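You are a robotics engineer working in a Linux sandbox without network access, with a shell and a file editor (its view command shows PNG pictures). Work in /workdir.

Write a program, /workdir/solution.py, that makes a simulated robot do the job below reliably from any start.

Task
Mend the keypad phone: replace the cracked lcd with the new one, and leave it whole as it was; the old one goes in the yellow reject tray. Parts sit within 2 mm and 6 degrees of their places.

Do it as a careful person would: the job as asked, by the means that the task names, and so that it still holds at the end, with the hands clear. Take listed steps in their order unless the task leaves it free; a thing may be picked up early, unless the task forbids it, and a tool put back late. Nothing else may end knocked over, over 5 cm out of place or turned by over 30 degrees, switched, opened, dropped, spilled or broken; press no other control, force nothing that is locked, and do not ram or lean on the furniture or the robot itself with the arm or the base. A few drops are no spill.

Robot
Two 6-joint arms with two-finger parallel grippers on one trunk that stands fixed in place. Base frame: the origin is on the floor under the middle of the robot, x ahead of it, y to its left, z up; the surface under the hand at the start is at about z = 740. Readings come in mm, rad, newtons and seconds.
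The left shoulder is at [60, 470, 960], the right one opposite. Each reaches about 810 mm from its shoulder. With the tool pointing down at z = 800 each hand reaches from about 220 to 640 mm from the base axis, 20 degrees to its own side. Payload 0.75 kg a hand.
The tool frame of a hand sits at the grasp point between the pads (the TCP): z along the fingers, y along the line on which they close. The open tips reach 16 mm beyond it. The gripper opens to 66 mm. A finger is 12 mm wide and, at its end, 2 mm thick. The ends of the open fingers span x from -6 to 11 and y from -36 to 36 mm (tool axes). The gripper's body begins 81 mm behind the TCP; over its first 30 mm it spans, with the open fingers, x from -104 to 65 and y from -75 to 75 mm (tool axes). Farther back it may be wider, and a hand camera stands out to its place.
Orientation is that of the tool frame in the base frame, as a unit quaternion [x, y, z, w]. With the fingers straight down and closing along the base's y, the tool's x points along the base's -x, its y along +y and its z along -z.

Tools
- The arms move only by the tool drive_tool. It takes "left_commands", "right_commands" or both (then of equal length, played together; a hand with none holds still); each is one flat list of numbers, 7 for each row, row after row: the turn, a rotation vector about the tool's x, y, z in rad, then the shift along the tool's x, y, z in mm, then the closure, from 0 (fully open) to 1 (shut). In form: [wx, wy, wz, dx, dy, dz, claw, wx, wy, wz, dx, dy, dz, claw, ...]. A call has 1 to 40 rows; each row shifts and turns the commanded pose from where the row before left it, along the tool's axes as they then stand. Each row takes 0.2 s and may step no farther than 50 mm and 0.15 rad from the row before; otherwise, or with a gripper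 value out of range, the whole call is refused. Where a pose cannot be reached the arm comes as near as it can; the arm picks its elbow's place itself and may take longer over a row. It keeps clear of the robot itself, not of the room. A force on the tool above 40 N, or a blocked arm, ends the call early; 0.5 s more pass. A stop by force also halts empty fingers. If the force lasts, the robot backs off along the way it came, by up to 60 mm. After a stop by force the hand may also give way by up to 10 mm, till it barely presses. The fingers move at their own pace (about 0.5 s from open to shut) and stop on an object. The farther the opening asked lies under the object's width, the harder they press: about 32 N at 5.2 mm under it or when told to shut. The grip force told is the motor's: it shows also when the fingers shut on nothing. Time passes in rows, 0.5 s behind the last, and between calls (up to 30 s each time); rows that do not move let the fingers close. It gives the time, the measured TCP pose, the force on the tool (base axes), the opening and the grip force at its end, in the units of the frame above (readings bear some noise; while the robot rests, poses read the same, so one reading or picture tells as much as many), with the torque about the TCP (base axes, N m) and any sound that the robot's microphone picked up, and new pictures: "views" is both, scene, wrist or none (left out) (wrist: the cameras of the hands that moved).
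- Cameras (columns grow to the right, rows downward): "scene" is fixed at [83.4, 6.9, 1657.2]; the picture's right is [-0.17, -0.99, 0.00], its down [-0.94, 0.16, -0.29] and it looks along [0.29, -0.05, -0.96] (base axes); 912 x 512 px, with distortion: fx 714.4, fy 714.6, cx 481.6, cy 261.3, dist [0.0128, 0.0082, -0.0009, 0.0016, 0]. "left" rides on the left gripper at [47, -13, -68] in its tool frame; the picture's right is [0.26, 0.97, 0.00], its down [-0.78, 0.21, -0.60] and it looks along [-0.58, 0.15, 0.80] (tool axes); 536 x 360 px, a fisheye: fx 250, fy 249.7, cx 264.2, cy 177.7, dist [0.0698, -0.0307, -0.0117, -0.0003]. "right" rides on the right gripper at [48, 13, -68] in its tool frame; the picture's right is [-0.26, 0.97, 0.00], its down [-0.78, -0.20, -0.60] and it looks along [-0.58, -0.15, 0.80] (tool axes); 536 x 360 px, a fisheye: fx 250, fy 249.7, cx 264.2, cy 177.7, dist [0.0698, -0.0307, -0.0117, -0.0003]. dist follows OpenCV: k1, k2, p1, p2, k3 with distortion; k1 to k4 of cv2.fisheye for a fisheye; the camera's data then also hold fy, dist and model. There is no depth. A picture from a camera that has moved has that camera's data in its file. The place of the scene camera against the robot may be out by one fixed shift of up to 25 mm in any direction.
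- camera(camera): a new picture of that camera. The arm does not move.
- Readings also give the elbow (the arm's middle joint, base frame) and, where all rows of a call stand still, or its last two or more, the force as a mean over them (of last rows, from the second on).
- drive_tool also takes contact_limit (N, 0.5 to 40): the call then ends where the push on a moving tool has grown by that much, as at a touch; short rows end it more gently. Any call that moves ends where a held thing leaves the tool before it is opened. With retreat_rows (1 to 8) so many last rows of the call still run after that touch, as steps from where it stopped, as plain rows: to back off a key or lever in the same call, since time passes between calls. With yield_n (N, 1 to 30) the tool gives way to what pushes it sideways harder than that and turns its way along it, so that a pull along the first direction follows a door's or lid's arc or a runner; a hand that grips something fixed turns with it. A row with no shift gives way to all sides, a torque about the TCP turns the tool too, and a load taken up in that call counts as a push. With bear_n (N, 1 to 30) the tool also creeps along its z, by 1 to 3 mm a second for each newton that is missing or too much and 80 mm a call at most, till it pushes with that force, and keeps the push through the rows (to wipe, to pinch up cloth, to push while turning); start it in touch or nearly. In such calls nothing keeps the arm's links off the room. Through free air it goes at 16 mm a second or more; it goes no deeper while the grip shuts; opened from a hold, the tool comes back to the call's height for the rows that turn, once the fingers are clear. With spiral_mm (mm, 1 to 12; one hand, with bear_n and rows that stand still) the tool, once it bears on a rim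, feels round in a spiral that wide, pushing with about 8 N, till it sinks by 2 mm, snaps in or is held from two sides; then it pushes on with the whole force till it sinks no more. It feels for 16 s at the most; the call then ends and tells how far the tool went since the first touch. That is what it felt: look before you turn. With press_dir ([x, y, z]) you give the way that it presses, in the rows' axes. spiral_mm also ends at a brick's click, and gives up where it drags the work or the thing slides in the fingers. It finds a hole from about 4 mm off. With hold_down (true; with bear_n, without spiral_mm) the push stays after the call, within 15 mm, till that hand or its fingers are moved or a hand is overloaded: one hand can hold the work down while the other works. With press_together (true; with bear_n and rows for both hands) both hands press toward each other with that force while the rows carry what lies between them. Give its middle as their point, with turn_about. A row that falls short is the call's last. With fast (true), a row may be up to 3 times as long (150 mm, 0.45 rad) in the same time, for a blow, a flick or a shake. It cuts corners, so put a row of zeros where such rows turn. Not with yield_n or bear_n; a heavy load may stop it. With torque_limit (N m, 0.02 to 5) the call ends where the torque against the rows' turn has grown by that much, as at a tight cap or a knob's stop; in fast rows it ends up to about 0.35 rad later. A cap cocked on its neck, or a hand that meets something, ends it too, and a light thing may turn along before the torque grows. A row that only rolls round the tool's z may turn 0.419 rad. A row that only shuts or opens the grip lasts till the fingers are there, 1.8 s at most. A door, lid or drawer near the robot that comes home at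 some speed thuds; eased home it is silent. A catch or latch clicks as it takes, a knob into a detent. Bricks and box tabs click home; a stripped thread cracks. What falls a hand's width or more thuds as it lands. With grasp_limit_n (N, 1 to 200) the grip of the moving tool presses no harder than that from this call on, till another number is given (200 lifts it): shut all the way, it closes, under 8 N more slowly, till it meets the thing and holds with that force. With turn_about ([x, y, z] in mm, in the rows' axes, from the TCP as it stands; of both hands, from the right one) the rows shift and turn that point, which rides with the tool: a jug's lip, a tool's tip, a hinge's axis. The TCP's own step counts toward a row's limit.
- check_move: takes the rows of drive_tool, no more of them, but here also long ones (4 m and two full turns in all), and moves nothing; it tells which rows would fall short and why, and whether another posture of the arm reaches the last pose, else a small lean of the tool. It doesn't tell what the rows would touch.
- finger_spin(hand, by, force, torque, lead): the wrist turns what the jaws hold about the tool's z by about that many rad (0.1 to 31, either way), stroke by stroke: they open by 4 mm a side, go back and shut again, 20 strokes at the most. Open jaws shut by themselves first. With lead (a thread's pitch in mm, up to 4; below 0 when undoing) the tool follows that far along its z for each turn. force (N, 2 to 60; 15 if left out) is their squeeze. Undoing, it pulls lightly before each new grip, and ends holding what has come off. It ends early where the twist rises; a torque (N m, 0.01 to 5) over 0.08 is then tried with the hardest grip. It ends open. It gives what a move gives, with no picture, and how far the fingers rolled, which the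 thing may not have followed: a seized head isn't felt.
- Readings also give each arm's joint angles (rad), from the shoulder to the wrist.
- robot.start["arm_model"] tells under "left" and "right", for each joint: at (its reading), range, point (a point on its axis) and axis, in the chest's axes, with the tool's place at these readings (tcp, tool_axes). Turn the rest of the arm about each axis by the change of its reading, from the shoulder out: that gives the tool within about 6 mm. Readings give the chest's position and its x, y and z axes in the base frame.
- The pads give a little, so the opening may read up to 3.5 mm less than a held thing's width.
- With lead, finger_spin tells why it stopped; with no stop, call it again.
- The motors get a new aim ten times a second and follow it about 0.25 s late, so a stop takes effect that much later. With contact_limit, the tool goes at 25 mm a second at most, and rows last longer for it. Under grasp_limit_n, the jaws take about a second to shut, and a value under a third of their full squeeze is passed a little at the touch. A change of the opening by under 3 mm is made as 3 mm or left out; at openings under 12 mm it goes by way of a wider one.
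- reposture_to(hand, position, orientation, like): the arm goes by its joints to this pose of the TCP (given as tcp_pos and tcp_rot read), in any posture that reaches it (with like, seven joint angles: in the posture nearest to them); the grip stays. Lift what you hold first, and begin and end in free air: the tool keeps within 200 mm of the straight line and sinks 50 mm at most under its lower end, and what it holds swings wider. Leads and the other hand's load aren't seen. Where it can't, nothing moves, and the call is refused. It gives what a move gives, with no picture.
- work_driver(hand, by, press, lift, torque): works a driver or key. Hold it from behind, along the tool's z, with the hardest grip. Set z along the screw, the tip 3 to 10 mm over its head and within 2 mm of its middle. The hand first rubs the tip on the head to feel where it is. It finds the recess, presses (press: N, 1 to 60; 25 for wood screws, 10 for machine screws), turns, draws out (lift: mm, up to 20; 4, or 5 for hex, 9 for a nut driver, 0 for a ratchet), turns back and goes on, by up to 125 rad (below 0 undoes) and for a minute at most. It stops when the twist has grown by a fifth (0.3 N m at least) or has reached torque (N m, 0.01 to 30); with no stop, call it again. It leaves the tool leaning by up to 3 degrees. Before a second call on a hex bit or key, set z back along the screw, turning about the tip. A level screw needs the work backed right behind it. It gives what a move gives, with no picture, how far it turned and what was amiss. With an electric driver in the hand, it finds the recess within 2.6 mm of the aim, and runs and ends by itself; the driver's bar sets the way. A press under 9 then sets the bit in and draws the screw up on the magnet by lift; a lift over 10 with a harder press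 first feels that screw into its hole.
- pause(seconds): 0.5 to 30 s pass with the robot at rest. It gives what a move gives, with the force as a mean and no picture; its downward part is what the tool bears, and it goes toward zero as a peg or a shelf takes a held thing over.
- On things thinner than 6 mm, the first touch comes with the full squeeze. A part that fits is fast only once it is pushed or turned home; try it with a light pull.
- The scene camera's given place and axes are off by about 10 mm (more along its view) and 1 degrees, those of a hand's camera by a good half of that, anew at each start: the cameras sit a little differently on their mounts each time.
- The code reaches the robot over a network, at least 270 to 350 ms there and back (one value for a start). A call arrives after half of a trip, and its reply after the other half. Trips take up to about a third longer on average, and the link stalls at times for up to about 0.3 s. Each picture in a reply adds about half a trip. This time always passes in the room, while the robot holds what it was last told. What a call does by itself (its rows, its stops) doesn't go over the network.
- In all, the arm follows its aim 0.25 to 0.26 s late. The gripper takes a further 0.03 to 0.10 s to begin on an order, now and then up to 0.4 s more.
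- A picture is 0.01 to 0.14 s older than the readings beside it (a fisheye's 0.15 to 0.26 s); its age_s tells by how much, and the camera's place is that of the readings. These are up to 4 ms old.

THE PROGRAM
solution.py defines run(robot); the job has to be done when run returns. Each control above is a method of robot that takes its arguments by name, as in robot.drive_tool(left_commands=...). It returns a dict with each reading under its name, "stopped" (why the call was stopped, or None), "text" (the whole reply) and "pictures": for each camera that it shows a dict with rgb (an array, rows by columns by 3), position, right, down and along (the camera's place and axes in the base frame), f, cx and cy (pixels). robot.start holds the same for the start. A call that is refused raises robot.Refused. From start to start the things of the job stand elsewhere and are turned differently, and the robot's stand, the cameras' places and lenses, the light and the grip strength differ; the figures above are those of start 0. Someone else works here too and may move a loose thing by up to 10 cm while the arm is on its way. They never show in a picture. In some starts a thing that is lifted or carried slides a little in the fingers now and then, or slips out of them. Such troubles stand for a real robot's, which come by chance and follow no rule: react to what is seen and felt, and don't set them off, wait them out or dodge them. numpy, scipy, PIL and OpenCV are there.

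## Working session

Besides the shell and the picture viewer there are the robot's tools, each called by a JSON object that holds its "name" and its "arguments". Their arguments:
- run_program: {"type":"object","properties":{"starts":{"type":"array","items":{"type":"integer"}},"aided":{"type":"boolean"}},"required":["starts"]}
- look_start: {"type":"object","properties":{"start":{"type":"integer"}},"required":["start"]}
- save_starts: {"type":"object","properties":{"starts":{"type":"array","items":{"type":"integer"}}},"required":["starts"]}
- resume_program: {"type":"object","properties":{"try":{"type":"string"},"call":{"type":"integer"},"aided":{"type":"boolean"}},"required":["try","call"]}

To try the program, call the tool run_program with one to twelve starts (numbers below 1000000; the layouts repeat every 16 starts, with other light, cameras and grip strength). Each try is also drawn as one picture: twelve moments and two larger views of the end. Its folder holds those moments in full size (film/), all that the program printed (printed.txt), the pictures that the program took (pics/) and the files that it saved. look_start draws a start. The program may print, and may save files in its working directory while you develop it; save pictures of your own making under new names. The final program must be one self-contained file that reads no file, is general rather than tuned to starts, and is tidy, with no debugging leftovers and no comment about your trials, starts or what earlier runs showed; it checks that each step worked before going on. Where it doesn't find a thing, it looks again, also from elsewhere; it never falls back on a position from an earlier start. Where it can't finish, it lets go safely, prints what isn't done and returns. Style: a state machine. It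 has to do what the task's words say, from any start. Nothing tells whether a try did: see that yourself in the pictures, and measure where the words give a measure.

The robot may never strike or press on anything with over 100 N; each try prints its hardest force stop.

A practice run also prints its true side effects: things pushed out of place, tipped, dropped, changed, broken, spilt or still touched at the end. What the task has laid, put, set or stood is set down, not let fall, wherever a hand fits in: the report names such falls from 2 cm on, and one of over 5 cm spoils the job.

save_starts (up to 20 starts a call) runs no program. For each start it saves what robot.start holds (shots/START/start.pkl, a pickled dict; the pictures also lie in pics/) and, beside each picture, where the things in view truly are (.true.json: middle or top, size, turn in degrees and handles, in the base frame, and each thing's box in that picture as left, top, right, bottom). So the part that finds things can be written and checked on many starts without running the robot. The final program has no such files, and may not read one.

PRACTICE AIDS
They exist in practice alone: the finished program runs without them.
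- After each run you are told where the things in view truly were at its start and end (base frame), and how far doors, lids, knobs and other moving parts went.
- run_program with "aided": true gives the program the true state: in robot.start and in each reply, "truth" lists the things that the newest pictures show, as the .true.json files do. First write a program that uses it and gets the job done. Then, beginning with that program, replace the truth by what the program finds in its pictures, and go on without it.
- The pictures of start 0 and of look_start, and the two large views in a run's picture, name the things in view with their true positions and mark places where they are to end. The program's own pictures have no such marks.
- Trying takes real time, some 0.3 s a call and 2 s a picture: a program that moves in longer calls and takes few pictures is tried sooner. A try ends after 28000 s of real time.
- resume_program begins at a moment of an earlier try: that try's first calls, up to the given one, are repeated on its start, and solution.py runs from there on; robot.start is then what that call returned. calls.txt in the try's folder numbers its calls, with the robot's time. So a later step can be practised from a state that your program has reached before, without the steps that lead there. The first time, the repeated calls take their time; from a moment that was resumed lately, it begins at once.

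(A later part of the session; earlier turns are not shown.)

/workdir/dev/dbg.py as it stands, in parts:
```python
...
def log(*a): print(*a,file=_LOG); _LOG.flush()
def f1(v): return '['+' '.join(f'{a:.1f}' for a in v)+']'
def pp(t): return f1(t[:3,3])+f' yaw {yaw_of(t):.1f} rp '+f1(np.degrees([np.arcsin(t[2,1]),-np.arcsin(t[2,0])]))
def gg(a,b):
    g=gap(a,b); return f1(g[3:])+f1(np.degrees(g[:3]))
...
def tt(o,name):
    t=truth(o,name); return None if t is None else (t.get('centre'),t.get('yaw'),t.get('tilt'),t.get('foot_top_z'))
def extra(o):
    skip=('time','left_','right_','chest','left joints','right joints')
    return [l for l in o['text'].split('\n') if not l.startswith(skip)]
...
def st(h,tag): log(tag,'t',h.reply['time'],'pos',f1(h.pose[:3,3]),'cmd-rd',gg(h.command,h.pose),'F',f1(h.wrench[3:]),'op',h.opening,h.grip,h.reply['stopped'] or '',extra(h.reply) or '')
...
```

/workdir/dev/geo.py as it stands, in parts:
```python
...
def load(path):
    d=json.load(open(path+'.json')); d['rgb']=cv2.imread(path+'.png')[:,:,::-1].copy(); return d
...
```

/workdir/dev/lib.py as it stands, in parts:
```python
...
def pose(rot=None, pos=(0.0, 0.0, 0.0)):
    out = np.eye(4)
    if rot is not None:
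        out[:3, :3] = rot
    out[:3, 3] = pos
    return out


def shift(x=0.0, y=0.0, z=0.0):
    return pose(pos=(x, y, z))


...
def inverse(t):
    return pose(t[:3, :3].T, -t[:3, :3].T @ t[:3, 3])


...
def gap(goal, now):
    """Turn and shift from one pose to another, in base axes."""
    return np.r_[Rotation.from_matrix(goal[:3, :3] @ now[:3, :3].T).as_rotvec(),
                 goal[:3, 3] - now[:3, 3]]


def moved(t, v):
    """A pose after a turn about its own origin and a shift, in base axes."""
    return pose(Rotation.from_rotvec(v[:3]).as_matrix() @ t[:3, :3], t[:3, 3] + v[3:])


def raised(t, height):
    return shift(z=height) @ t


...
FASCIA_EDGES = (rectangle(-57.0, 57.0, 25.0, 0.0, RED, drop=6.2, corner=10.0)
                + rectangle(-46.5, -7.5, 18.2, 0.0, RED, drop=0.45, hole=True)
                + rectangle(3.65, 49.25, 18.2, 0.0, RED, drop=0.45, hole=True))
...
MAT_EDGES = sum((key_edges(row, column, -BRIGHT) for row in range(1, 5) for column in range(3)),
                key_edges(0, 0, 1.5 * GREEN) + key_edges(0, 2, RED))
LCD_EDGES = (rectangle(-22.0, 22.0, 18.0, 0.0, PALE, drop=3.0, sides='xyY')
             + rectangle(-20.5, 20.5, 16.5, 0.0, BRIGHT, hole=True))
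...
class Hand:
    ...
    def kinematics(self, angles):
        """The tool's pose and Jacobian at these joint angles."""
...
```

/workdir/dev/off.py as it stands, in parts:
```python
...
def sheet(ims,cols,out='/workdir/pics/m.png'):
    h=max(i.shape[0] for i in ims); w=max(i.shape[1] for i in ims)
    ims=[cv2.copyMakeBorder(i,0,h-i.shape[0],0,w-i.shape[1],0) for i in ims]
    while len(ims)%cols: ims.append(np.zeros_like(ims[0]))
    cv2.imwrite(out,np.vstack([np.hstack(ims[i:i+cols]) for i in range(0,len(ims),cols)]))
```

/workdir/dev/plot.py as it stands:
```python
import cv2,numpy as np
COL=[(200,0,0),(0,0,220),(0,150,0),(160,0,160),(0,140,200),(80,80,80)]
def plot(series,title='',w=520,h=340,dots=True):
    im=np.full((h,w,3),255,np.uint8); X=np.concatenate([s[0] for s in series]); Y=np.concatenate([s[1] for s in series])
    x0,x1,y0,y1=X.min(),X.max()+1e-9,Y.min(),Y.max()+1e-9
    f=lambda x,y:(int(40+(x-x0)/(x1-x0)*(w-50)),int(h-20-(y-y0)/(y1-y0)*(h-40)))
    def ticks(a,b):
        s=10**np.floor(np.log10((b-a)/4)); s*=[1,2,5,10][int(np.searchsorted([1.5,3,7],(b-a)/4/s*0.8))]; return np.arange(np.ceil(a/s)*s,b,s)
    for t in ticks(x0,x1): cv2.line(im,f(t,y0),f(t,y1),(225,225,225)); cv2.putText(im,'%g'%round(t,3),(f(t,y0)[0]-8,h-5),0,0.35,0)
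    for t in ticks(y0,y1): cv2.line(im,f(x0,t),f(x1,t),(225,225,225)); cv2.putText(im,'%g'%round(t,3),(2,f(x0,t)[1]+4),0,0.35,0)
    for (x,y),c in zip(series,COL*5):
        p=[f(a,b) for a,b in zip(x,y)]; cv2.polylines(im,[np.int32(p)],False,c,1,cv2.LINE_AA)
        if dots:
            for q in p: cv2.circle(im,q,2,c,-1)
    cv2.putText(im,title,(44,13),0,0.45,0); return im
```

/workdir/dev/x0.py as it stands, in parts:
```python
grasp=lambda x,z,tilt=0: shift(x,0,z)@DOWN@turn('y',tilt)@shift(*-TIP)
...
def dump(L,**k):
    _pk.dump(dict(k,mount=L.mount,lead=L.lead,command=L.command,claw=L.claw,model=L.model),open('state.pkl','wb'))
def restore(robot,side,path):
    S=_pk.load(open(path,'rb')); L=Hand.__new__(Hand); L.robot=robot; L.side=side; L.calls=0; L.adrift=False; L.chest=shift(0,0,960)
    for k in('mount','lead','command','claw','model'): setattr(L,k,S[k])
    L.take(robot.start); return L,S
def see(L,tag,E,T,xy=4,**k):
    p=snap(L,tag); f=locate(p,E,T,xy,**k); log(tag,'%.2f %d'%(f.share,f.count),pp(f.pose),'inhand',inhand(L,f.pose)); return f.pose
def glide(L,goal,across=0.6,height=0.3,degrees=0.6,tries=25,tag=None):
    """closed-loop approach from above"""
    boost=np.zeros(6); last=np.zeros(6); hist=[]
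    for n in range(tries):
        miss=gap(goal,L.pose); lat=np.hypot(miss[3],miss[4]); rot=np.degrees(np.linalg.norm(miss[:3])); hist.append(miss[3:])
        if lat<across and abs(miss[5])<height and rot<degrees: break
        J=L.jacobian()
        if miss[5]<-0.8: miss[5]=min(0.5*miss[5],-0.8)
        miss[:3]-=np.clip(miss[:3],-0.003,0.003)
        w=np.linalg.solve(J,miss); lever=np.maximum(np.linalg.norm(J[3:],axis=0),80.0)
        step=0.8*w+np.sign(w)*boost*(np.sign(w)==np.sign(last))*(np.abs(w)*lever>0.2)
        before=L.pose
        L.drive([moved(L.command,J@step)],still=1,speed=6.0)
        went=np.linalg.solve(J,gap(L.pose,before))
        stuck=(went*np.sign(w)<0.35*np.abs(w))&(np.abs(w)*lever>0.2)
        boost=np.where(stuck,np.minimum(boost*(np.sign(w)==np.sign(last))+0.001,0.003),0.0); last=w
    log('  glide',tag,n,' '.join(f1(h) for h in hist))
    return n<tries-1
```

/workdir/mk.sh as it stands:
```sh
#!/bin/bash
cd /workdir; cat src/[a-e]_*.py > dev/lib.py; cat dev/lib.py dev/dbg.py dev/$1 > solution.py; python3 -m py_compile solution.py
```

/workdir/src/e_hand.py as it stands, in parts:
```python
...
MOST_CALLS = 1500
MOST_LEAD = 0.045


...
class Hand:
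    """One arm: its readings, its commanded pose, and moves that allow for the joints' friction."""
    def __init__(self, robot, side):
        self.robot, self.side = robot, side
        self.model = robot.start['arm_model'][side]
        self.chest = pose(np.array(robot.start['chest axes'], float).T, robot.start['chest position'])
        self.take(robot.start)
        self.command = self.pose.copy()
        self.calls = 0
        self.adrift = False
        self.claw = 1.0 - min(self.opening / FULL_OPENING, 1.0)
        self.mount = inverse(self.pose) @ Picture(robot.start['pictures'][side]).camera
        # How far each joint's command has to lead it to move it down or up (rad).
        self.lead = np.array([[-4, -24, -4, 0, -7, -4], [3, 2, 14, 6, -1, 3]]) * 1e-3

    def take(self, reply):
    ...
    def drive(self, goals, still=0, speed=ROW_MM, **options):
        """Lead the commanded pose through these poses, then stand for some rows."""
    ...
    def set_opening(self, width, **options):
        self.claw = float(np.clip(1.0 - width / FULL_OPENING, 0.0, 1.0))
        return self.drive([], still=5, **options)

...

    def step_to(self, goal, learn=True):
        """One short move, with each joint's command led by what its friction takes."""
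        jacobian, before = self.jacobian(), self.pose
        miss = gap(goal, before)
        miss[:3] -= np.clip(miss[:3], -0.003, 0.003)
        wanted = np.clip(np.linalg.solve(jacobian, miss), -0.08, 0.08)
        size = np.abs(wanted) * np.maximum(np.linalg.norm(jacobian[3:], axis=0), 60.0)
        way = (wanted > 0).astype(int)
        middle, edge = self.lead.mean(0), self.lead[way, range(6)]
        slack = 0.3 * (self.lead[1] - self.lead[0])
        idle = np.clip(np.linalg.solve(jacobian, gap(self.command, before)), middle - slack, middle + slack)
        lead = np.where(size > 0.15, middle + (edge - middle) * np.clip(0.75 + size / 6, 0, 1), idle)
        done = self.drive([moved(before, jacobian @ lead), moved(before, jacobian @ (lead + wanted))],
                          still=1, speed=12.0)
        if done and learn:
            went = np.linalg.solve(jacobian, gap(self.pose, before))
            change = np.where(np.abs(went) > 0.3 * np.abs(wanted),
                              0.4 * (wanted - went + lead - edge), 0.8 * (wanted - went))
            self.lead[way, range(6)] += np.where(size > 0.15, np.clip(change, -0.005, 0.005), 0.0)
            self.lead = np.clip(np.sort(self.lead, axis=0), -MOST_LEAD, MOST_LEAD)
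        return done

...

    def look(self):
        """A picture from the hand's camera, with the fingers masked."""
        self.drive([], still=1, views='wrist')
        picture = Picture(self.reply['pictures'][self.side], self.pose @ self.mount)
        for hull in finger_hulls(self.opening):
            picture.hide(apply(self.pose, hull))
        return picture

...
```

```bash
cd /workdir; cp -r src src_v1; python3 - <<'E'
s=open('src/e_hand.py').read()
a=s.index("    def step_to(self"); b=s.index("    def look(self")
new='''    def nudge(self, step, speed=8.0):
        """A short move in free air; joints that have to turn round get their friction taken up first."""
        jacobian = self.jacobian()
        wanted = np.linalg.solve(jacobian, step)
        lead = np.linalg.solve(jacobian, gap(self.command, self.pose))
        way = np.sign(wanted) * (np.abs(wanted) * np.maximum(np.linalg.norm(jacobian[3:], axis=0), 100.0) > 0.3)
        lead = np.where(way * (lead - SAG) < 0.75 * FRICTION * np.abs(way), SAG + 0.75 * FRICTION * way, lead)
        start = moved(self.pose, jacobian @ lead)
        return self.drive([start, moved(start, step)], still=1, speed=speed)

    def lift(self, height):
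        return self.nudge(np.r_[np.zeros(5), height])

    def close_in(self, goal, across=1.5, rest=None):
        """Come down onto a pose in ever shorter steps; False where something holds the hand up."""
        for count in range(14):
            miss = gap(goal, self.pose)
            left, off = -miss[5], np.hypot(miss[3], miss[4])
            beside = off > across + 0.1 * count
            if left < 0.3 and not beside:
                return True
            miss[:3] -= np.clip(miss[:3], -0.004, 0.004)
            miss[3:5] *= 0.9 if beside or (left > 4.0 and off > 0.5) else 0.0
            miss[5] = -np.clip(max(0.6 * left, 1.2), 0.0, max(left - beside * 1.0, 0.0))
            if not self.nudge(miss) or (rest is not None and self.wrench[5] > rest + 4.0):
                return False
        return True

    def touch_down(self, rest, most):
        """Go on down till something bears the hand; tell whether it did within so many mm."""
        lowest = self.pose[2, 3] - most
        for _ in range(int(most) + 8):
            if self.wrench[5] > rest + 3.0:
                return True
            if self.pose[2, 3] < lowest or not self.drive([raised(self.command, -1.5)], still=1):
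                break
        return False

    def ease(self):
        """Put every joint's command in the middle of its friction band, so that nothing presses or creeps."""
        self.drive([moved(self.pose, self.jacobian() @ SAG)], still=1)

    def travel(self, *goals):
        lead = self.jacobian() @ SAG
        return self.drive([moved(goal, lead) for goal in goals], still=1)

'''
s=s[:a]+new+s[b:]
s=s.replace('''        # How far each joint's command has to lead it to move it down or up (rad).
        self.lead = np.array([[-4, -24, -4, 0, -7, -4], [3, 2, 14, 6, -1, 3]]) * 1e-3
''','')
s=s.replace("MOST_LEAD = 0.045\n","""# A joint rests while its command leads it by SAG, give or take FRICTION (rad).
SAG = np.array([-0.5, -11.0, 5.0, 3.0, -4.0, -0.5]) * 1e-3
FRICTION = np.array([3.5, 13.0, 9.0, 3.0, 3.0, 3.5]) * 1e-3
""")
open('src/e_hand.py','w').write(s)
s=open('dev/x0.py').read()
s=s[:s.index('def glide')].replace("lead=L.lead,","").replace("'lead',","")
open('dev/x0.py','w').write(s)
E
cat > dev/e16b.py <<'E'
_n0=Hand.nudge
def _n(self,step,**k):
    b=self.pose; r=_n0(self,step,**k); log('      nudge',f1(step[3:]),f1(np.degrees(step[:3])),'went',gg(self.pose,b),'F',f1(self.wrench[3:]),extra(self.reply) or ''); return r
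Hand.nudge=_n
def seat(L,name,E,C,H,top=20,n=30):
    T=C@inverse(H)
    L.travel(raised(T,45),raised(T,18)); L.close_in(raised(T,10))
    H=inverse(L.pose)@see(L,'carried',E,L.pose@H); T=C@inverse(H); rest=L.wrench[5]
    L.close_in(raised(T,3),1.0,rest); want=4.0
    for i in range(n):
        miss=gap(T,L.pose); fz=L.wrench[5]-rest; lat=np.hypot(*miss[3:5])
        log('    ',pp(inverse(C)@L.pose@H),'want',want,'lead',gg(L.command,L.pose),'F',f1(L.wrench[3:]),extra(L.reply) or '')
        if 'snap' in L.reply['text'] or fz>top: break
        if fz>want-1.5 and (lat<0.45 or miss[5]>-0.7): want+=2.5
        step=np.zeros(6)
        step[3:5]=miss[3:5]*min(1.2,1.2/lat); step[2]=0.7*miss[2]; step[:2]=0.3*miss[:2]
        step[5]=np.clip((fz-want)*0.35,-1.0,0.6)
        L.drive([moved(L.command,step)],still=1)
    X=see(L,'pressed',E,L.pose@H); log('  seen in seat',pp(inverse(C)@X),tt(L.reply,name),f1(L.wrench[3:]))
    L.ease(); L.set_opening(L.opening+12); L.lift(12)
    X=see(L,'left',E,C); log('  seen in seat',pp(inverse(C)@X),tt(L.reply,name))
    L.lift(25)
def pick(L,name,E,P,depth,spread):
    g=grasp(0,-depth)
    L.travel(raised(P@g,60)); L.set_opening(spread); P=see(L,'high',E,P,8)
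    L.travel(raised(P@g,25)); L.close_in(raised(P@g,12)); P=see(L,'low',E,P); rest=L.wrench[5]
    log(L.close_in(P@g,rest=rest)); log('at',gg(P@g,L.pose))
    L.set_opening(0); st(L,'shut'); P=see(L,'held',E,P); H=inverse(L.pose)@P
    L.lift(15); st(L,'up'); H=inverse(L.pose)@see(L,'up',E,L.pose@H); L.travel(raised(L.pose,40))
    return H
def run(robot):
    L,S=restore(robot,'left','/workdir/runs/017_start9/state.pkl'); W,H,G,M,MP=S['W'],S['H'],S['G'],S['M'],S['MP']; C=G@H
    seat(L,'cracked lcd',LCD_EDGES,C,H)
    H=pick(L,'key mat',MAT_EDGES,MP,3.0,48)
    seat(L,'key mat',MAT_EDGES,M,H,top=10)
    H=pick(L,'fascia',FASCIA_EDGES,shift(-95,0,-27)@W,5.0,60)
    seat(L,'fascia',FASCIA_EDGES,W,H,top=25)
E
cat dev/x0.py dev/e16b.py > dev/e16.py; ./mk.sh e16.py
```

```text
(no output)
```

{"name": "resume_program", "arguments": {"try": "017_start9", "call": 138, "aided": true}}

```text
start 9: the program ran to its end; ended at 410 s after 140 calls; force stops 0; side effects: none; picture: runs/022_start9/film.png
truly, at the start (base frame, mm): key mat middle [376.0, 53.0, 772.0], turned -90.0 degrees; keypad phone body middle [376.0, 80.0, 764.0], turned -90.0 degrees; new lcd middle [323.0, 258.0, 754.0], turned -74.0 degrees; fascia middle [376.0, 80.0, 770.0], turned -90.0 degrees; cracked lcd middle [376.0, 100.0, 770.0], turned -90.0 degrees; yellow reject tray top [342.0, -118.0, 744.0], turned -74.0 degrees; reject tray middle [342.0, -118.0, 751.0], turned -74.0 degrees; spares board middle [321.0, 265.0, 746.0], turned -74.0 degrees; keypad leaflet middle [676.0, -8.0, 873.0], turned -96.0 degrees; black test plug middle [395.0, -420.0, 745.0], turned -90.0 degrees
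truly, at the end (base frame, mm): key mat middle [379.0, 53.0, 772.0], turned -90.0 degrees; keypad phone body middle [376.0, 80.0, 764.0], turned -90.0 degrees; new lcd middle [323.0, 258.0, 754.0], turned -74.0 degrees; fascia middle [376.0, 80.0, 774.0], turned -90.0 degrees; cracked lcd middle [376.0, 100.0, 770.0], turned -90.0 degrees; yellow reject tray top [342.0, -118.0, 744.0], turned -74.0 degrees; spares board middle [321.0, 265.0, 746.0], turned -74.0 degrees; reject tray middle [342.0, -118.0, 751.0], turned -74.0 degrees; black test plug middle [395.0, -420.0, 745.0], turned -90.0 degrees; keypad leaflet middle [676.0, -8.0, 873.0], turned -96.0 degrees; black test lead middle [268.0, -470.0, 742.0]; black test plug middle [395.0, -520.0, 745.0], turned -90.0 degrees; supply switch middle [536.0, -503.0, 817.0], slid to 0.0 (shut 0.0, open 14.0)
truly, parts that move: supply switch slides from 0 (shut) to 14 (open) mm: 0 at the start, 0 to 0 on the way, 0 at the end
```

```bash
cd /workdir; cut -c1-200 runs/022_start9/log.txt
```

```text
      nudge [1.4 0.4 -4.1] [0.0 0.0 -0.1] went [0.6 -0.6 -7.8][0.0 0.0 -0.2] F [-0.5 0.5 2.0] 
carried 0.80 69 [375.6 106.3 780.0] yaw -92.2 rp [0.4 1.2] inhand [1.6 -0.1 3.5] yaw -0.1 rp [-0.0 -0.1]
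      nudge [0.8 0.6 -3.6] [0.0 -0.1 0.0] went [-2.3 3.3 -6.8][0.3 0.3 -0.4] F [0.6 -1.4 5.6] 
      nudge [2.8 -2.4 -0.0] [-0.1 -0.4 0.1] went [0.1 0.0 -0.5][0.0 0.0 0.0] F [-6.3 6.1 8.2] 
     [-2.6 -3.3 1.7] yaw -0.4 rp [-0.6 0.3] want 4.0 lead [5.8 -1.4 1.3][-0.3 -0.6 0.6] F [-6.3 6.1 8.2] 
     [-1.6 -1.8 1.6] yaw 0.3 rp [-0.2 0.4] want 4.0 lead [5.3 -1.0 2.1][-0.4 -0.4 0.1] F [-4.2 3.4 6.4] 
     [-1.5 -1.6 1.2] yaw 0.4 rp [-0.4 0.4] want 4.0 lead [6.0 -1.8 2.4][-0.5 -0.6 -0.2] F [-6.3 6.6 7.6] 
     [-0.6 0.3 0.8] yaw -0.1 rp [-0.2 0.3] want 4.0 lead [5.0 -1.7 3.1][-0.6 -0.5 -0.0] F [-6.0 7.3 5.5] 
     [-0.5 0.5 0.8] yaw -0.1 rp [-0.2 0.3] want 4.0 lead [4.4 -2.2 2.7][-0.7 -0.5 -0.0] F [-5.3 5.8 7.4] 
     [-0.3 0.6 0.8] yaw -0.1 rp [-0.1 0.2] want 4.0 lead [3.6 -2.6 3.0][-0.7 -0.5 0.0] F [-5.7 6.9 6.8] 
     [0.2 1.0 0.8] yaw -0.1 rp [-0.1 0.2] want 4.0 lead [2.5 -2.3 3.1][-0.7 -0.5 0.1] F [-0.9 -0.4 8.1] 
     [0.3 1.0 0.7] yaw -0.1 rp [-0.1 0.2] want 4.0 lead [1.4 -1.9 3.8][-0.8 -0.5 0.2] F [0.2 0.8 10.6] 
     [0.2 0.8 0.6] yaw -0.1 rp [0.0 -0.0] want 6.5 lead [0.5 -1.6 4.3][-0.6 -0.5 0.3] F [3.7 -3.6 8.5] 
     [0.1 0.7 0.5] yaw 0.2 rp [0.2 -0.0] want 9.0 lead [-0.3 -1.4 3.4][-0.6 -0.3 0.1] F [2.6 -2.7 7.9] 
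     [0.2 0.6 0.5] yaw 0.4 rp [0.3 -0.2] want 9.0 lead [-1.0 -1.2 2.4][-0.4 -0.1 -0.2] F [4.3 -3.9 9.0] 
     [-0.6 0.1 -0.3] yaw 0.4 rp [0.3 -0.2] want 9.0 lead [-1.2 -1.8 2.3][-0.4 -0.0 -0.4] F [2.9 -2.1 8.8] ['heard: snap']
pressed 0.79 69 [376.7 107.7 770.8] yaw -91.8 rp [1.2 0.8] inhand [1.6 -0.1 3.6] yaw -0.0 rp [0.1 -0.3]
  seen in seat [-0.5 0.1 0.0] yaw 0.4 rp [0.5 -0.4] ([376.0, 100.0, 770.0], -90.0, 1, [767.0, 773.0]) [2.8 -2.7 8.9]
      nudge [0.0 0.0 12.0] [0.0 0.0 0.0] went [-2.1 2.2 4.5][0.5 0.6 0.1] F [5.3 -5.6 -4.3] 
left 0.86 113 [376.3 107.2 771.0] yaw -91.7 rp [0.6 1.3] inhand [5.1 2.5 0.9] yaw -0.1 rp [0.2 -0.2]
  seen in seat [-0.0 -0.2 0.3] yaw 0.5 rp [-0.1 0.0] ([376.0, 100.0, 770.0], -90.0, 0, [767.0, 772.0])
      nudge [0.0 0.0 25.0] [0.0 0.0 0.0] went [-1.6 1.7 21.7][0.7 0.5 -0.1] F [-1.3 0.5 -4.7] 
high 0.96 188 [462.3 53.5 743.9] yaw -92.3 rp [0.8 0.3] inhand [3.0 4.5 -51.5] yaw 0.1 rp [0.7 -0.2]
      nudge [1.4 -0.2 -7.8] [0.1 0.0 0.0] went [-0.5 1.4 -12.8][0.2 0.1 0.2] F [-10.4 9.9 2.3] 
      nudge [1.9 -1.5 -0.0] [0.0 -0.0 0.0] went [1.9 -2.1 -0.2][0.0 0.0 0.0] F [-10.1 10.6 1.0] 
low 0.93 182 [461.7 53.3 744.7] yaw -92.5 rp [0.7 0.2] inhand [-0.1 -0.6 -8.2] yaw -0.2 rp [0.1 -0.1]
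      nudge [-0.5 0.2 -6.7] [0.0 0.0 0.0] went [-3.1 4.2 -13.2][0.5 0.3 0.0] F [1.2 -1.2 1.6] 
      nudge [2.3 -3.6 -0.0] [-0.3 -0.2 0.0] went [0.6 -0.5 -1.0][0.4 0.4 0.8] F [-8.2 10.2 8.5] 
False
at [2.0 -3.5 3.0][-1.0 -0.8 -1.0]
shut t 259.5 pos [460.4 51.9 754.4] cmd-rd [1.1 -5.5 5.1][-0.9 -0.4 -0.6] F [-4.4 5.2 6.7] op 37.8 33.1  
held 0.94 174 [460.5 52.2 745.0] yaw -92.3 rp [0.1 -0.2] inhand [3.3 0.0 6.6] yaw -0.5 rp [0.0 -1.1]
      nudge [0.0 0.0 15.0] [0.0 0.0 0.0] went [-5.2 4.2 0.8][1.2 1.3 -0.4] F [8.4 -8.0 -4.1] 
up t 262.5 pos [455.2 56.0 755.2] cmd-rd [3.7 -6.9 22.9][-1.8 -1.4 -0.2] F [8.4 -8.0 -4.1] op 37.8 32.5  
up 0.95 176 [455.0 56.6 746.0] yaw -92.7 rp [-1.3 0.8] inhand [3.3 0.1 6.6] yaw -0.5 rp [0.0 -1.2]
      nudge [1.3 -0.9 -3.1] [0.0 -0.2 0.0] went [-0.4 0.9 -8.0][0.4 0.2 -0.1] F [-2.6 3.7 1.6] 
      nudge [1.6 -1.7 -0.0] [-0.3 -0.4 0.0] went [0.6 -0.5 -4.6][-0.2 -0.2 -0.0] F [-2.7 5.0 1.5] 
      nudge [1.1 -1.2 -0.0] [-0.2 -0.3 0.0] went [-0.2 -1.7 -0.9][-0.3 -0.4 -0.0] F [-4.6 5.5 5.1] 
carried 0.94 174 [375.9 53.2 774.0] yaw -92.6 rp [0.5 1.1] inhand [3.3 0.1 6.6] yaw -0.5 rp [-0.1 -0.8]
      nudge [1.2 0.4 -0.0] [-0.6 0.0 0.0] went [-0.1 0.3 -0.1][-1.0 0.2 -0.2] F [4.3 -7.0 5.4] 
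      nudge [1.3 0.1 -0.0] [0.0 -0.1 0.1] went [-0.1 0.2 0.0][0.1 0.1 0.3] F [-4.9 5.2 6.1] 
      nudge [1.3 -0.1 -0.0] [0.0 -0.2 0.0] went [0.1 -0.1 0.0][0.1 -0.1 -0.0] F [-4.9 5.4 8.7] 
      nudge [1.3 0.0 -0.0] [0.0 -0.1 0.0] went [0.0 0.0 0.0][0.1 -0.1 -0.0] F [-6.3 6.3 7.8] 
     [0.0 -1.4 1.4] yaw 0.0 rp [-0.2 0.1] want 4.0 lead [5.6 0.7 1.1][-0.2 -0.4 0.1] F [-6.3 6.3 7.8] 
     [0.1 -1.3 1.3] yaw -0.1 rp [-0.5 0.3] want 4.0 lead [6.7 0.8 0.5][-0.5 -0.7 0.2] F [-8.1 7.5 11.1] 
     [0.2 -1.3 1.2] yaw -0.3 rp [-0.5 0.3] want 4.0 lead [7.9 1.0 1.0][-0.6 -0.8 0.4] F [-8.3 10.0 11.2] 
     [1.2 -0.9 1.3] yaw -0.1 rp [-0.2 0.1] want 4.0 lead [8.7 2.2 1.4][-0.5 -0.7 0.5] F [-3.1 2.9 14.1] 
     [1.2 -0.9 1.3] yaw -0.1 rp [-0.2 0.1] want 4.0 lead [9.4 3.2 2.0][-0.5 -0.8 0.6] F [-2.9 -0.2 13.6] 
     [1.1 -0.9 1.4] yaw -0.1 rp [-0.2 0.1] want 4.0 lead [10.1 4.1 2.5][-0.5 -0.9 0.7] F [-1.7 -1.3 12.1] 
     [1.1 -0.8 1.4] yaw -0.3 rp [-0.2 0.0] want 4.0 lead [10.9 5.0 3.1][-0.5 -0.9 0.9] F [-0.3 -2.8 11.2] 
     [1.2 -0.9 1.4] yaw -0.3 rp [-0.1 -0.2] want 4.0 lead [11.7 5.9 3.5][-0.3 -0.9 1.1] F [-0.2 -4.3 12.2] 
     [1.2 -0.9 1.5] yaw -0.3 rp [0.0 -0.3] want 4.0 lead [12.5 6.8 4.0][-0.1 -0.8 1.3] F [-0.1 -6.0 9.5] 
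     [0.9 -0.6 1.6] yaw 0.2 rp [0.2 -0.1] want 4.0 lead [13.0 7.5 3.8][-0.2 -0.6 1.0] F [-1.0 -4.1 8.0] 
     [0.5 0.0 1.8] yaw 0.3 rp [0.3 -0.1] want 4.0 lead [13.2 8.1 2.9][-0.1 -0.4 0.8] F [0.3 -6.7 8.6] 
     [0.5 0.0 1.8] yaw 0.0 rp [0.3 -0.1] want 4.0 lead [13.3 8.7 2.5][-0.1 -0.3 0.9] F [-1.1 -4.0 8.9] 
     [-1.1 1.9 1.7] yaw -0.2 rp [0.4 -0.1] want 4.0 lead [11.5 7.8 2.2][-0.1 -0.2 1.1] F [-1.9 -1.3 6.3] 
     [-1.2 2.0 1.6] yaw -0.1 rp [0.3 -0.1] want 4.0 lead [10.2 7.1 1.3][-0.0 -0.1 1.2] F [-3.3 -0.1 7.5] 
     [-1.2 2.1 1.6] yaw 0.0 rp [0.2 -0.2] want 4.0 lead [9.1 6.5 0.5][0.1 -0.1 1.1] F [0.3 -2.9 8.3] 
     [-1.2 2.2 1.6] yaw 0.2 rp [0.3 -0.3] want 4.0 lead [7.9 6.0 -0.1][0.3 0.0 0.9] F [-1.5 -1.7 9.0] 
     [-1.2 2.3 1.6] yaw 0.2 rp [0.3 -0.3] want 4.0 lead [6.7 5.4 -0.4][0.4 0.1 0.8] F [-0.4 -3.0 9.9] 
     [-1.3 2.3 1.6] yaw 0.2 rp [0.2 -0.2] want 4.0 lead [5.7 4.8 -0.4][0.4 0.2 0.7] F [-4.0 1.9 7.9] 
     [-1.4 2.4 1.3] yaw 0.2 rp [0.2 -0.2] want 4.0 lead [4.5 4.2 -0.8][0.5 0.2 0.5] F [-0.7 -0.2 8.3] 
     [-1.3 2.4 1.3] yaw 0.4 rp [0.3 -0.1] want 4.0 lead [3.4 3.7 -1.4][0.4 0.4 0.2] F [-3.3 1.5 8.0] 
     [-1.4 2.4 1.3] yaw 0.2 rp [0.2 -0.1] want 4.0 lead [2.4 3.1 -2.0][0.4 0.4 0.2] F [-4.0 4.9 9.9] 
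     [-1.4 2.4 1.3] yaw 0.2 rp [0.2 -0.1] want 4.0 lead [1.3 2.5 -2.0][0.5 0.4 0.0] F [-0.3 -1.4 10.1] 
     [-1.3 2.4 1.3] yaw 0.2 rp [0.2 -0.1] want 4.0 lead [0.2 2.0 -2.0][0.6 0.4 -0.1] F [-1.1 1.8 8.9] 
     [-1.3 2.4 1.2] yaw 0.2 rp [0.2 -0.1] want 4.0 lead [-0.8 1.5 -2.2][0.6 0.5 -0.2] F [-0.8 1.5 9.2] 
     [-1.4 2.3 1.3] yaw 0.2 rp [0.2 -0.1] want 4.0 lead [-1.8 0.9 -2.6][0.6 0.5 -0.4] F [-3.2 5.0 8.7] 
     [-1.3 2.2 1.2] yaw 0.0 rp [0.2 -0.1] want 4.0 lead [-2.8 0.4 -2.9][0.7 0.6 -0.3] F [-1.8 2.2 10.5] 
     [-1.3 2.2 1.2] yaw 0.0 rp [0.2 -0.1] want 4.0 lead [-3.8 -0.2 -2.7][0.7 0.6 -0.4] F [0.6 0.0 10.4] 
     [-1.2 2.2 1.2] yaw 0.0 rp [0.2 -0.1] want 4.0 lead [-4.9 -0.6 -2.5][0.8 0.7 -0.4] F [-0.1 2.4 10.1] 
     [-1.4 2.0 1.2] yaw 0.0 rp [-0.1 0.4] want 4.0 lead [-5.7 -1.3 -2.4][0.3 0.5 -0.4] F [-2.8 5.2 9.2] 
     [-1.3 1.8 1.2] yaw 0.0 rp [-0.2 0.3] want 4.0 lead [-6.7 -1.9 -2.7][0.2 0.4 -0.4] F [0.3 1.5 10.2] 
pressed 0.94 175 [379.1 54.4 773.7] yaw -92.3 rp [0.9 0.2] inhand [3.3 0.0 6.6] yaw -0.3 rp [0.2 -1.2]
  seen in seat [-1.0 1.9 1.2] yaw 0.1 rp [0.2 -0.3] ([378.0, 54.0, 773.0], -90.0, 0, [769.0, 777.0]) [4.1 -2.5 11.7]
      nudge [0.0 0.0 12.0] [0.0 0.0 0.0] went [-3.1 2.7 0.0][0.9 0.7 0.1] F [2.1 -2.5 -4.2] 
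left 0.95 187 [378.9 54.9 774.1] yaw -92.4 rp [0.7 0.1] inhand [6.4 1.7 5.9] yaw -0.8 rp [0.9 -2.2]
  seen in seat [-1.5 1.7 1.6] yaw 0.1 rp [-0.1 -0.4] ([378.0, 55.0, 773.0], -90.0, 0, [769.0, 777.0])
      nudge [0.0 0.0 25.0] [0.0 0.0 0.0] went [-0.8 0.8 22.4][0.3 0.2 0.2] F [0.8 0.0 -3.5] 
high 0.99 279 [282.7 79.0 744.8] yaw -92.1 rp [1.2 0.9] inhand [6.7 1.4 -44.0] yaw 0.2 rp [0.7 -0.8]
      nudge [-0.8 -0.5 -8.2] [0.1 0.0 0.0] went [-1.4 -0.5 -11.5][0.1 -0.1 0.0] F [1.5 -1.0 3.2] 
      nudge [0.0 -0.0 -1.3] [0.0 0.0 0.0] went [-0.7 0.7 -4.0][0.1 0.1 0.0] F [0.2 0.3 2.3] 
low 1.00 273 [282.1 78.9 744.8] yaw -92.3 rp [1.2 0.6] inhand [0.9 0.6 -5.0] yaw -0.0 rp [0.2 -0.1]
      nudge [0.7 -0.7 -6.0] [0.0 0.0 0.0] went [0.5 -2.2 -8.3][-0.4 -0.2 0.3] F [1.5 0.2 2.3] 
      nudge [0.0 0.0 -1.2] [0.1 0.0 -0.1] went [-1.0 1.9 -3.2][0.6 0.2 0.0] F [-2.0 6.4 5.2] 
True
at [1.2 -0.5 1.5][-0.3 -0.2 -0.3]
shut t 342.2 pos [279.3 75.4 753.9] cmd-rd [3.2 -2.8 4.4][-0.6 -0.3 0.4] F [-1.2 1.1 10.1] op 48.8 33.0  
held 1.00 245 [279.5 78.4 745.5] yaw -92.9 rp [1.4 0.7] inhand [0.8 -0.0 7.6] yaw -0.4 rp [0.3 -0.4]
      nudge [0.0 0.0 15.0] [0.0 0.0 0.0] went [-2.4 5.3 5.4][1.1 0.4 0.6] F [2.6 -6.8 -4.5] 
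up t 345.1 pos [276.8 80.7 759.3] cmd-rd [3.5 -4.0 16.4][-1.5 -0.6 -0.2] F [2.6 -6.8 -4.5] op 48.8 33.3  
up 1.00 245 [276.9 83.9 751.1] yaw -92.3 rp [0.9 1.7] inhand [0.8 -0.0 7.6] yaw -0.4 rp [0.3 -0.4]
      nudge [2.4 -2.2 -1.7] [-0.4 -0.4 0.0] went [0.4 -1.2 -7.9][-0.3 0.0 -0.0] F [-3.8 4.9 3.4] 
      nudge [2.0 -1.1 -0.0] [-0.1 -0.4 0.0] went [1.9 -1.5 -0.6][-0.2 -0.2 -0.0] F [-7.5 8.5 7.8] 
carried 0.96 237 [377.1 80.0 776.2] yaw -92.1 rp [0.7 0.5] inhand [0.8 -0.0 7.6] yaw -0.3 rp [0.2 -0.8]
      nudge [-0.0 0.0 -1.0] [0.2 -0.2 0.0] went [1.4 -1.5 -0.3][-0.1 -0.7 0.2] F [-0.5 0.3 8.8] 
      nudge [-1.6 2.2 -0.0] [0.3 0.1 -0.2] went [-1.4 2.0 0.1][0.1 -0.1 -0.6] F [7.5 -8.2 3.8] 
      nudge [-0.0 0.0 -0.8] [0.2 0.2 0.0] went [-0.3 0.4 0.0][0.2 -0.0 0.1] F [-3.3 4.3 7.1] 
      nudge [-0.0 0.0 -0.8] [0.0 0.2 0.0] went [-0.1 0.1 0.0][-0.1 0.2 -0.1] F [-2.2 1.3 8.2] 
      nudge [0.0 -0.0 -0.8] [0.1 0.0 0.0] went [0.1 0.0 0.0][0.0 0.0 0.0] F [-0.1 1.9 14.4] 
     [-0.1 0.2 3.8] yaw -0.2 rp [0.2 -0.3] want 4.0 lead [0.3 0.7 -1.4][0.4 0.4 0.3] F [-0.1 1.9 14.4] 
     [0.2 -0.2 3.5] yaw -0.1 rp [-0.1 -0.1] want 6.5 lead [0.6 0.8 -1.0][0.3 0.2 0.3] F [-4.4 4.3 8.9] 
     [0.2 -0.3 3.1] yaw -0.0 rp [-0.2 -0.2] want 6.5 lead [1.0 1.1 -1.6][0.4 0.1 0.3] F [-3.0 3.7 10.0] 
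     [0.1 -0.2 2.6] yaw 0.2 rp [-0.2 -0.2] want 6.5 lead [1.3 1.2 -2.1][0.5 0.0 0.1] F [-2.6 2.7 11.9] 
     [0.3 0.1 2.5] yaw -0.0 rp [-0.0 -0.0] want 6.5 lead [1.3 1.5 -2.8][0.4 0.1 0.2] F [-5.0 5.5 12.7] 
     [0.4 0.3 2.5] yaw -0.0 rp [-0.0 -0.0] want 6.5 lead [1.0 2.0 -3.4][0.4 0.1 0.2] F [-4.3 5.6 11.9] 
     [0.5 0.3 2.7] yaw -0.0 rp [-0.0 -0.0] want 6.5 lead [0.7 2.6 -4.4][0.4 0.1 0.2] F [-3.9 3.7 12.2] 
     [0.6 0.5 2.6] yaw -0.0 rp [-0.0 -0.0] want 6.5 lead [0.2 3.4 -5.0][0.4 0.1 0.2] F [0.9 -0.4 14.1] 
     [0.9 0.5 2.5] yaw -0.0 rp [0.1 -0.1] want 6.5 lead [-0.3 4.4 -4.9][0.5 0.2 0.2] F [1.2 -2.1 15.7] 
     [0.8 0.4 2.5] yaw -0.0 rp [0.2 -0.2] want 6.5 lead [-0.7 5.4 -4.4][0.6 0.3 0.2] F [2.8 -6.1 14.3] 
     [0.7 0.3 2.5] yaw -0.0 rp [0.2 -0.3] want 6.5 lead [-0.9 6.3 -4.3][0.8 0.3 0.2] F [3.7 -5.3 13.3] 
     [0.4 0.2 2.4] yaw -0.2 rp [0.3 -0.5] want 6.5 lead [-1.0 6.8 -4.6][1.1 0.5 0.4] F [4.1 -7.0 14.0] 
     [0.1 0.1 2.4] yaw -0.2 rp [0.3 -0.5] want 9.0 lead [-0.9 7.0 -5.5][1.2 0.6 0.5] F [3.9 -7.0 12.9] 
     [0.1 0.1 2.4] yaw -0.1 rp [0.3 -0.5] want 9.0 lead [-0.9 7.1 -6.5][1.4 0.7 0.6] F [3.3 -6.9 14.6] 
     [0.0 -0.1 2.4] yaw -0.0 rp [0.5 -0.3] want 9.0 lead [-0.6 7.1 -7.2][1.4 1.0 0.6] F [1.3 -3.2 13.4] 
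     [0.2 -0.3 2.3] yaw -0.0 rp [0.2 -0.1] want 9.0 lead [-0.2 7.3 -8.1][1.2 0.9 0.6] F [-2.4 1.5 14.5] 
     [0.3 -0.2 2.3] yaw -0.0 rp [0.2 -0.1] want 9.0 lead [0.1 7.7 -8.9][1.3 1.0 0.6] F [-2.5 0.8 15.3] 
     [0.3 -0.2 2.3] yaw -0.0 rp [0.2 -0.1] want 11.5 lead [0.4 8.0 -9.9][1.3 1.0 0.6] F [-1.4 1.8 16.4] 
     [0.3 -0.1 2.2] yaw 0.2 rp [0.2 -0.1] want 11.5 lead [0.6 8.4 -10.8][1.3 1.1 0.4] F [-2.4 0.5 18.0] 
     [0.4 0.1 2.1] yaw 0.2 rp [0.2 -0.0] want 14.0 lead [0.6 8.9 -11.7][1.3 1.1 0.3] F [-4.3 4.1 18.1] 
     [0.4 0.2 2.1] yaw 0.2 rp [0.2 -0.0] want 14.0 lead [0.4 9.3 -12.7][1.3 1.1 0.2] F [-2.2 -0.3 19.4] 
     [0.5 0.2 2.0] yaw -0.0 rp [0.2 -0.0] want 14.0 lead [0.2 9.9 -13.4][1.3 1.2 0.3] F [-3.0 1.2 19.8] 
     [0.5 0.6 1.8] yaw -0.4 rp [0.2 -0.0] want 14.0 lead [-0.2 10.5 -13.9][1.3 1.2 0.7] F [-3.0 0.6 21.1] 
     [0.6 0.7 1.8] yaw -0.3 rp [0.2 -0.1] want 14.0 lead [-0.9 11.2 -14.1][1.4 1.3 0.9] F [1.0 -3.4 22.6] 
     [0.6 0.7 1.8] yaw -0.3 rp [0.3 -0.2] want 14.0 lead [-1.6 11.9 -13.8][1.5 1.5 1.1] F [2.3 -6.3 22.0] 
     [0.3 0.3 1.9] yaw -0.0 rp [0.2 -0.3] want 14.0 lead [-1.9 12.4 -13.7][1.7 1.4 1.0] F [1.4 -2.6 19.4] 
     [0.2 0.2 1.9] yaw 0.2 rp [0.2 -0.3] want 14.0 lead [-2.1 12.6 -14.6][1.8 1.5 0.9] F [-1.2 -1.2 20.2] 
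     [0.1 0.2 1.8] yaw 0.3 rp [0.2 -0.3] want 14.0 lead [-2.3 12.8 -15.0][1.9 1.5 0.6] F [0.6 -3.1 19.7] 
     [0.2 0.3 1.8] yaw 0.3 rp [0.2 -0.3] want 14.0 lead [-2.6 13.0 -15.7][2.1 1.6 0.4] F [3.7 -5.1 22.7] 
     [0.1 0.1 1.8] yaw -0.0 rp [0.2 -0.3] want 16.5 lead [-2.7 13.1 -16.2][2.2 1.6 0.5] F [-2.8 0.8 20.3] 
pressed 0.99 243 [376.8 81.0 774.9] yaw -92.2 rp [2.8 -1.1] inhand [0.6 -0.1 8.4] yaw -0.1 rp [1.8 -2.5]
  seen in seat [-0.4 -0.3 2.8] yaw 0.1 rp [1.6 -2.0] ([376.0, 80.0, 773.0], -90.0, 3, [767.0, 779.0]) [-1.2 0.2 22.1]
      nudge [0.0 0.0 12.0] [0.0 0.0 0.0] went [-2.7 3.4 0.2][0.9 0.7 0.1] F [0.6 -1.6 -4.3] 
left 0.98 266 [376.6 80.4 775.4] yaw -92.2 rp [3.2 -1.5] inhand [4.5 2.9 7.5] yaw -0.1 rp [3.1 -3.9]
  seen in seat [0.3 -0.5 3.3] yaw 0.2 rp [2.1 -2.4] ([376.0, 80.0, 774.0], -90.0, 3, [767.0, 780.0])
      nudge [0.0 0.0 25.0] [0.0 0.0 0.0] went [-0.9 0.9 24.2][0.2 0.2 -0.1] F [0.0 -0.3 -5.3] 
```

```bash
cd /workdir; cat > dev/e17b.py <<'E'
def ik(L,T,q):
    for _ in range(8):
        P,J=L.kinematics(q); q=q+np.linalg.solve(J,gap(T,P))
    return q
def run(robot):
    L,S=restore(robot,'left','/workdir/runs/017_start9/state.pkl'); G=S['G']
    C=raised(G,60); L.drive([raised(C,20),C],still=2)
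    q0=ik(L,C,L.angles); out={}
    log(gg(L.kinematics(L.angles)[0],L.pose))
    for j in(0,1,2,4):
        rec=[]; amp={0:15,1:30,2:30,4:15}[j]; stp=amp/10
        seq=list(np.arange(1,11)*stp)+list(amp-np.arange(1,21)*stp)+list(-amp+np.arange(1,17)*stp)
        for d in seq:
            q=q0.copy(); q[j]+=d*1e-3
            L.drive([L.kinematics(q)[0]],still=1)
            rec.append(np.r_[(q-q0)*1e3,(ik(L,L.pose,q)-q0)*1e3,(L.angles-q0)*1e3,L.jacobian().T@np.r_[L.wrench[:3],L.wrench[3:]*1e-3],L.reply['time']])
        out[j]=np.array(rec); L.drive([raised(C,20),C],still=2)
    _pk.dump(out,open('id.pkl','wb'))
E
cat dev/x0.py dev/e17b.py > dev/e17.py; ./mk.sh e17.py
```

```text
(no output)
```

{"name": "resume_program", "arguments": {"try": "017_start9", "call": 138}}

```text
start 9: the program ran to its end; ended at 454 s after 189 calls; force stops 0; side effects: none; picture: runs/023_start9/film.png
truly, at the start (base frame, mm): key mat middle [376.0, 53.0, 772.0], turned -90.0 degrees; keypad phone body middle [376.0, 80.0, 764.0], turned -90.0 degrees; new lcd middle [323.0, 258.0, 754.0], turned -74.0 degrees; fascia middle [376.0, 80.0, 770.0], turned -90.0 degrees; cracked lcd middle [376.0, 100.0, 770.0], turned -90.0 degrees; yellow reject tray top [342.0, -118.0, 744.0], turned -74.0 degrees; reject tray middle [342.0, -118.0, 751.0], turned -74.0 degrees; spares board middle [321.0, 265.0, 746.0], turned -74.0 degrees; keypad leaflet middle [676.0, -8.0, 873.0], turned -96.0 degrees; black test plug middle [395.0, -420.0, 745.0], turned -90.0 degrees
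truly, at the end (base frame, mm): key mat middle [461.0, 53.0, 744.0], turned -90.0 degrees; keypad phone body middle [376.0, 80.0, 764.0], turned -90.0 degrees; new lcd middle [323.0, 258.0, 754.0], turned -74.0 degrees; fascia middle [278.0, 78.0, 743.0], turned -87.0 degrees; cracked lcd middle [308.0, 106.0, 748.0], turned -43.0 degrees; yellow reject tray top [342.0, -118.0, 744.0], turned -74.0 degrees; spares board middle [321.0, 265.0, 746.0], turned -74.0 degrees; reject tray middle [342.0, -118.0, 751.0], turned -74.0 degrees; black test plug middle [395.0, -420.0, 745.0], turned -90.0 degrees; keypad leaflet middle [676.0, -8.0, 873.0], turned -96.0 degrees; black test lead middle [268.0, -470.0, 742.0]; black test plug middle [395.0, -520.0, 745.0], turned -90.0 degrees; supply switch middle [536.0, -503.0, 817.0], slid to 0.0 (shut 0.0, open 14.0)
truly, parts that move: supply switch slides from 0 (shut) to 14 (open) mm: 0 at the start, 0 to 0 on the way, 0 at the end
```

```bash
cd /workdir/dev; cat ../runs/023_start9/log.txt; grep -n -i -E "stop|left the|slip" ../runs/023_start9/calls.txt | tail -5 | cut -c1-250; tail -3 ../runs/023_start9/calls.txt | cut -c1-200; cat > t18.py <<'E'
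from off import *
from plot import plot
D=pickle.load(open('/workdir/runs/023_start9/id.pkl','rb'))
ims=[]
for j,r in D.items():
    n=np.arange(len(r))
    ims.append(plot([(n,r[:,j])]+[(n,r[:,6+k]) for k in(0,1,2,3,4)],f'joint {j}: cmd blue; base red, sh green, el purple, j4 orange, wp grey',w=640))
    ims.append(plot([(r[:,j]-r[:,6+j],r[:,18+j])],f'torque vs lead {j}',w=500))
sheet(ims,2)
E
python3 t18.py
```

```text
[-0.2 -0.0 0.0][0.0 0.1 0.1]
325 451.1 s drive_tool
326 452.4 s drive_tool
327 454.0 s drive_tool
```

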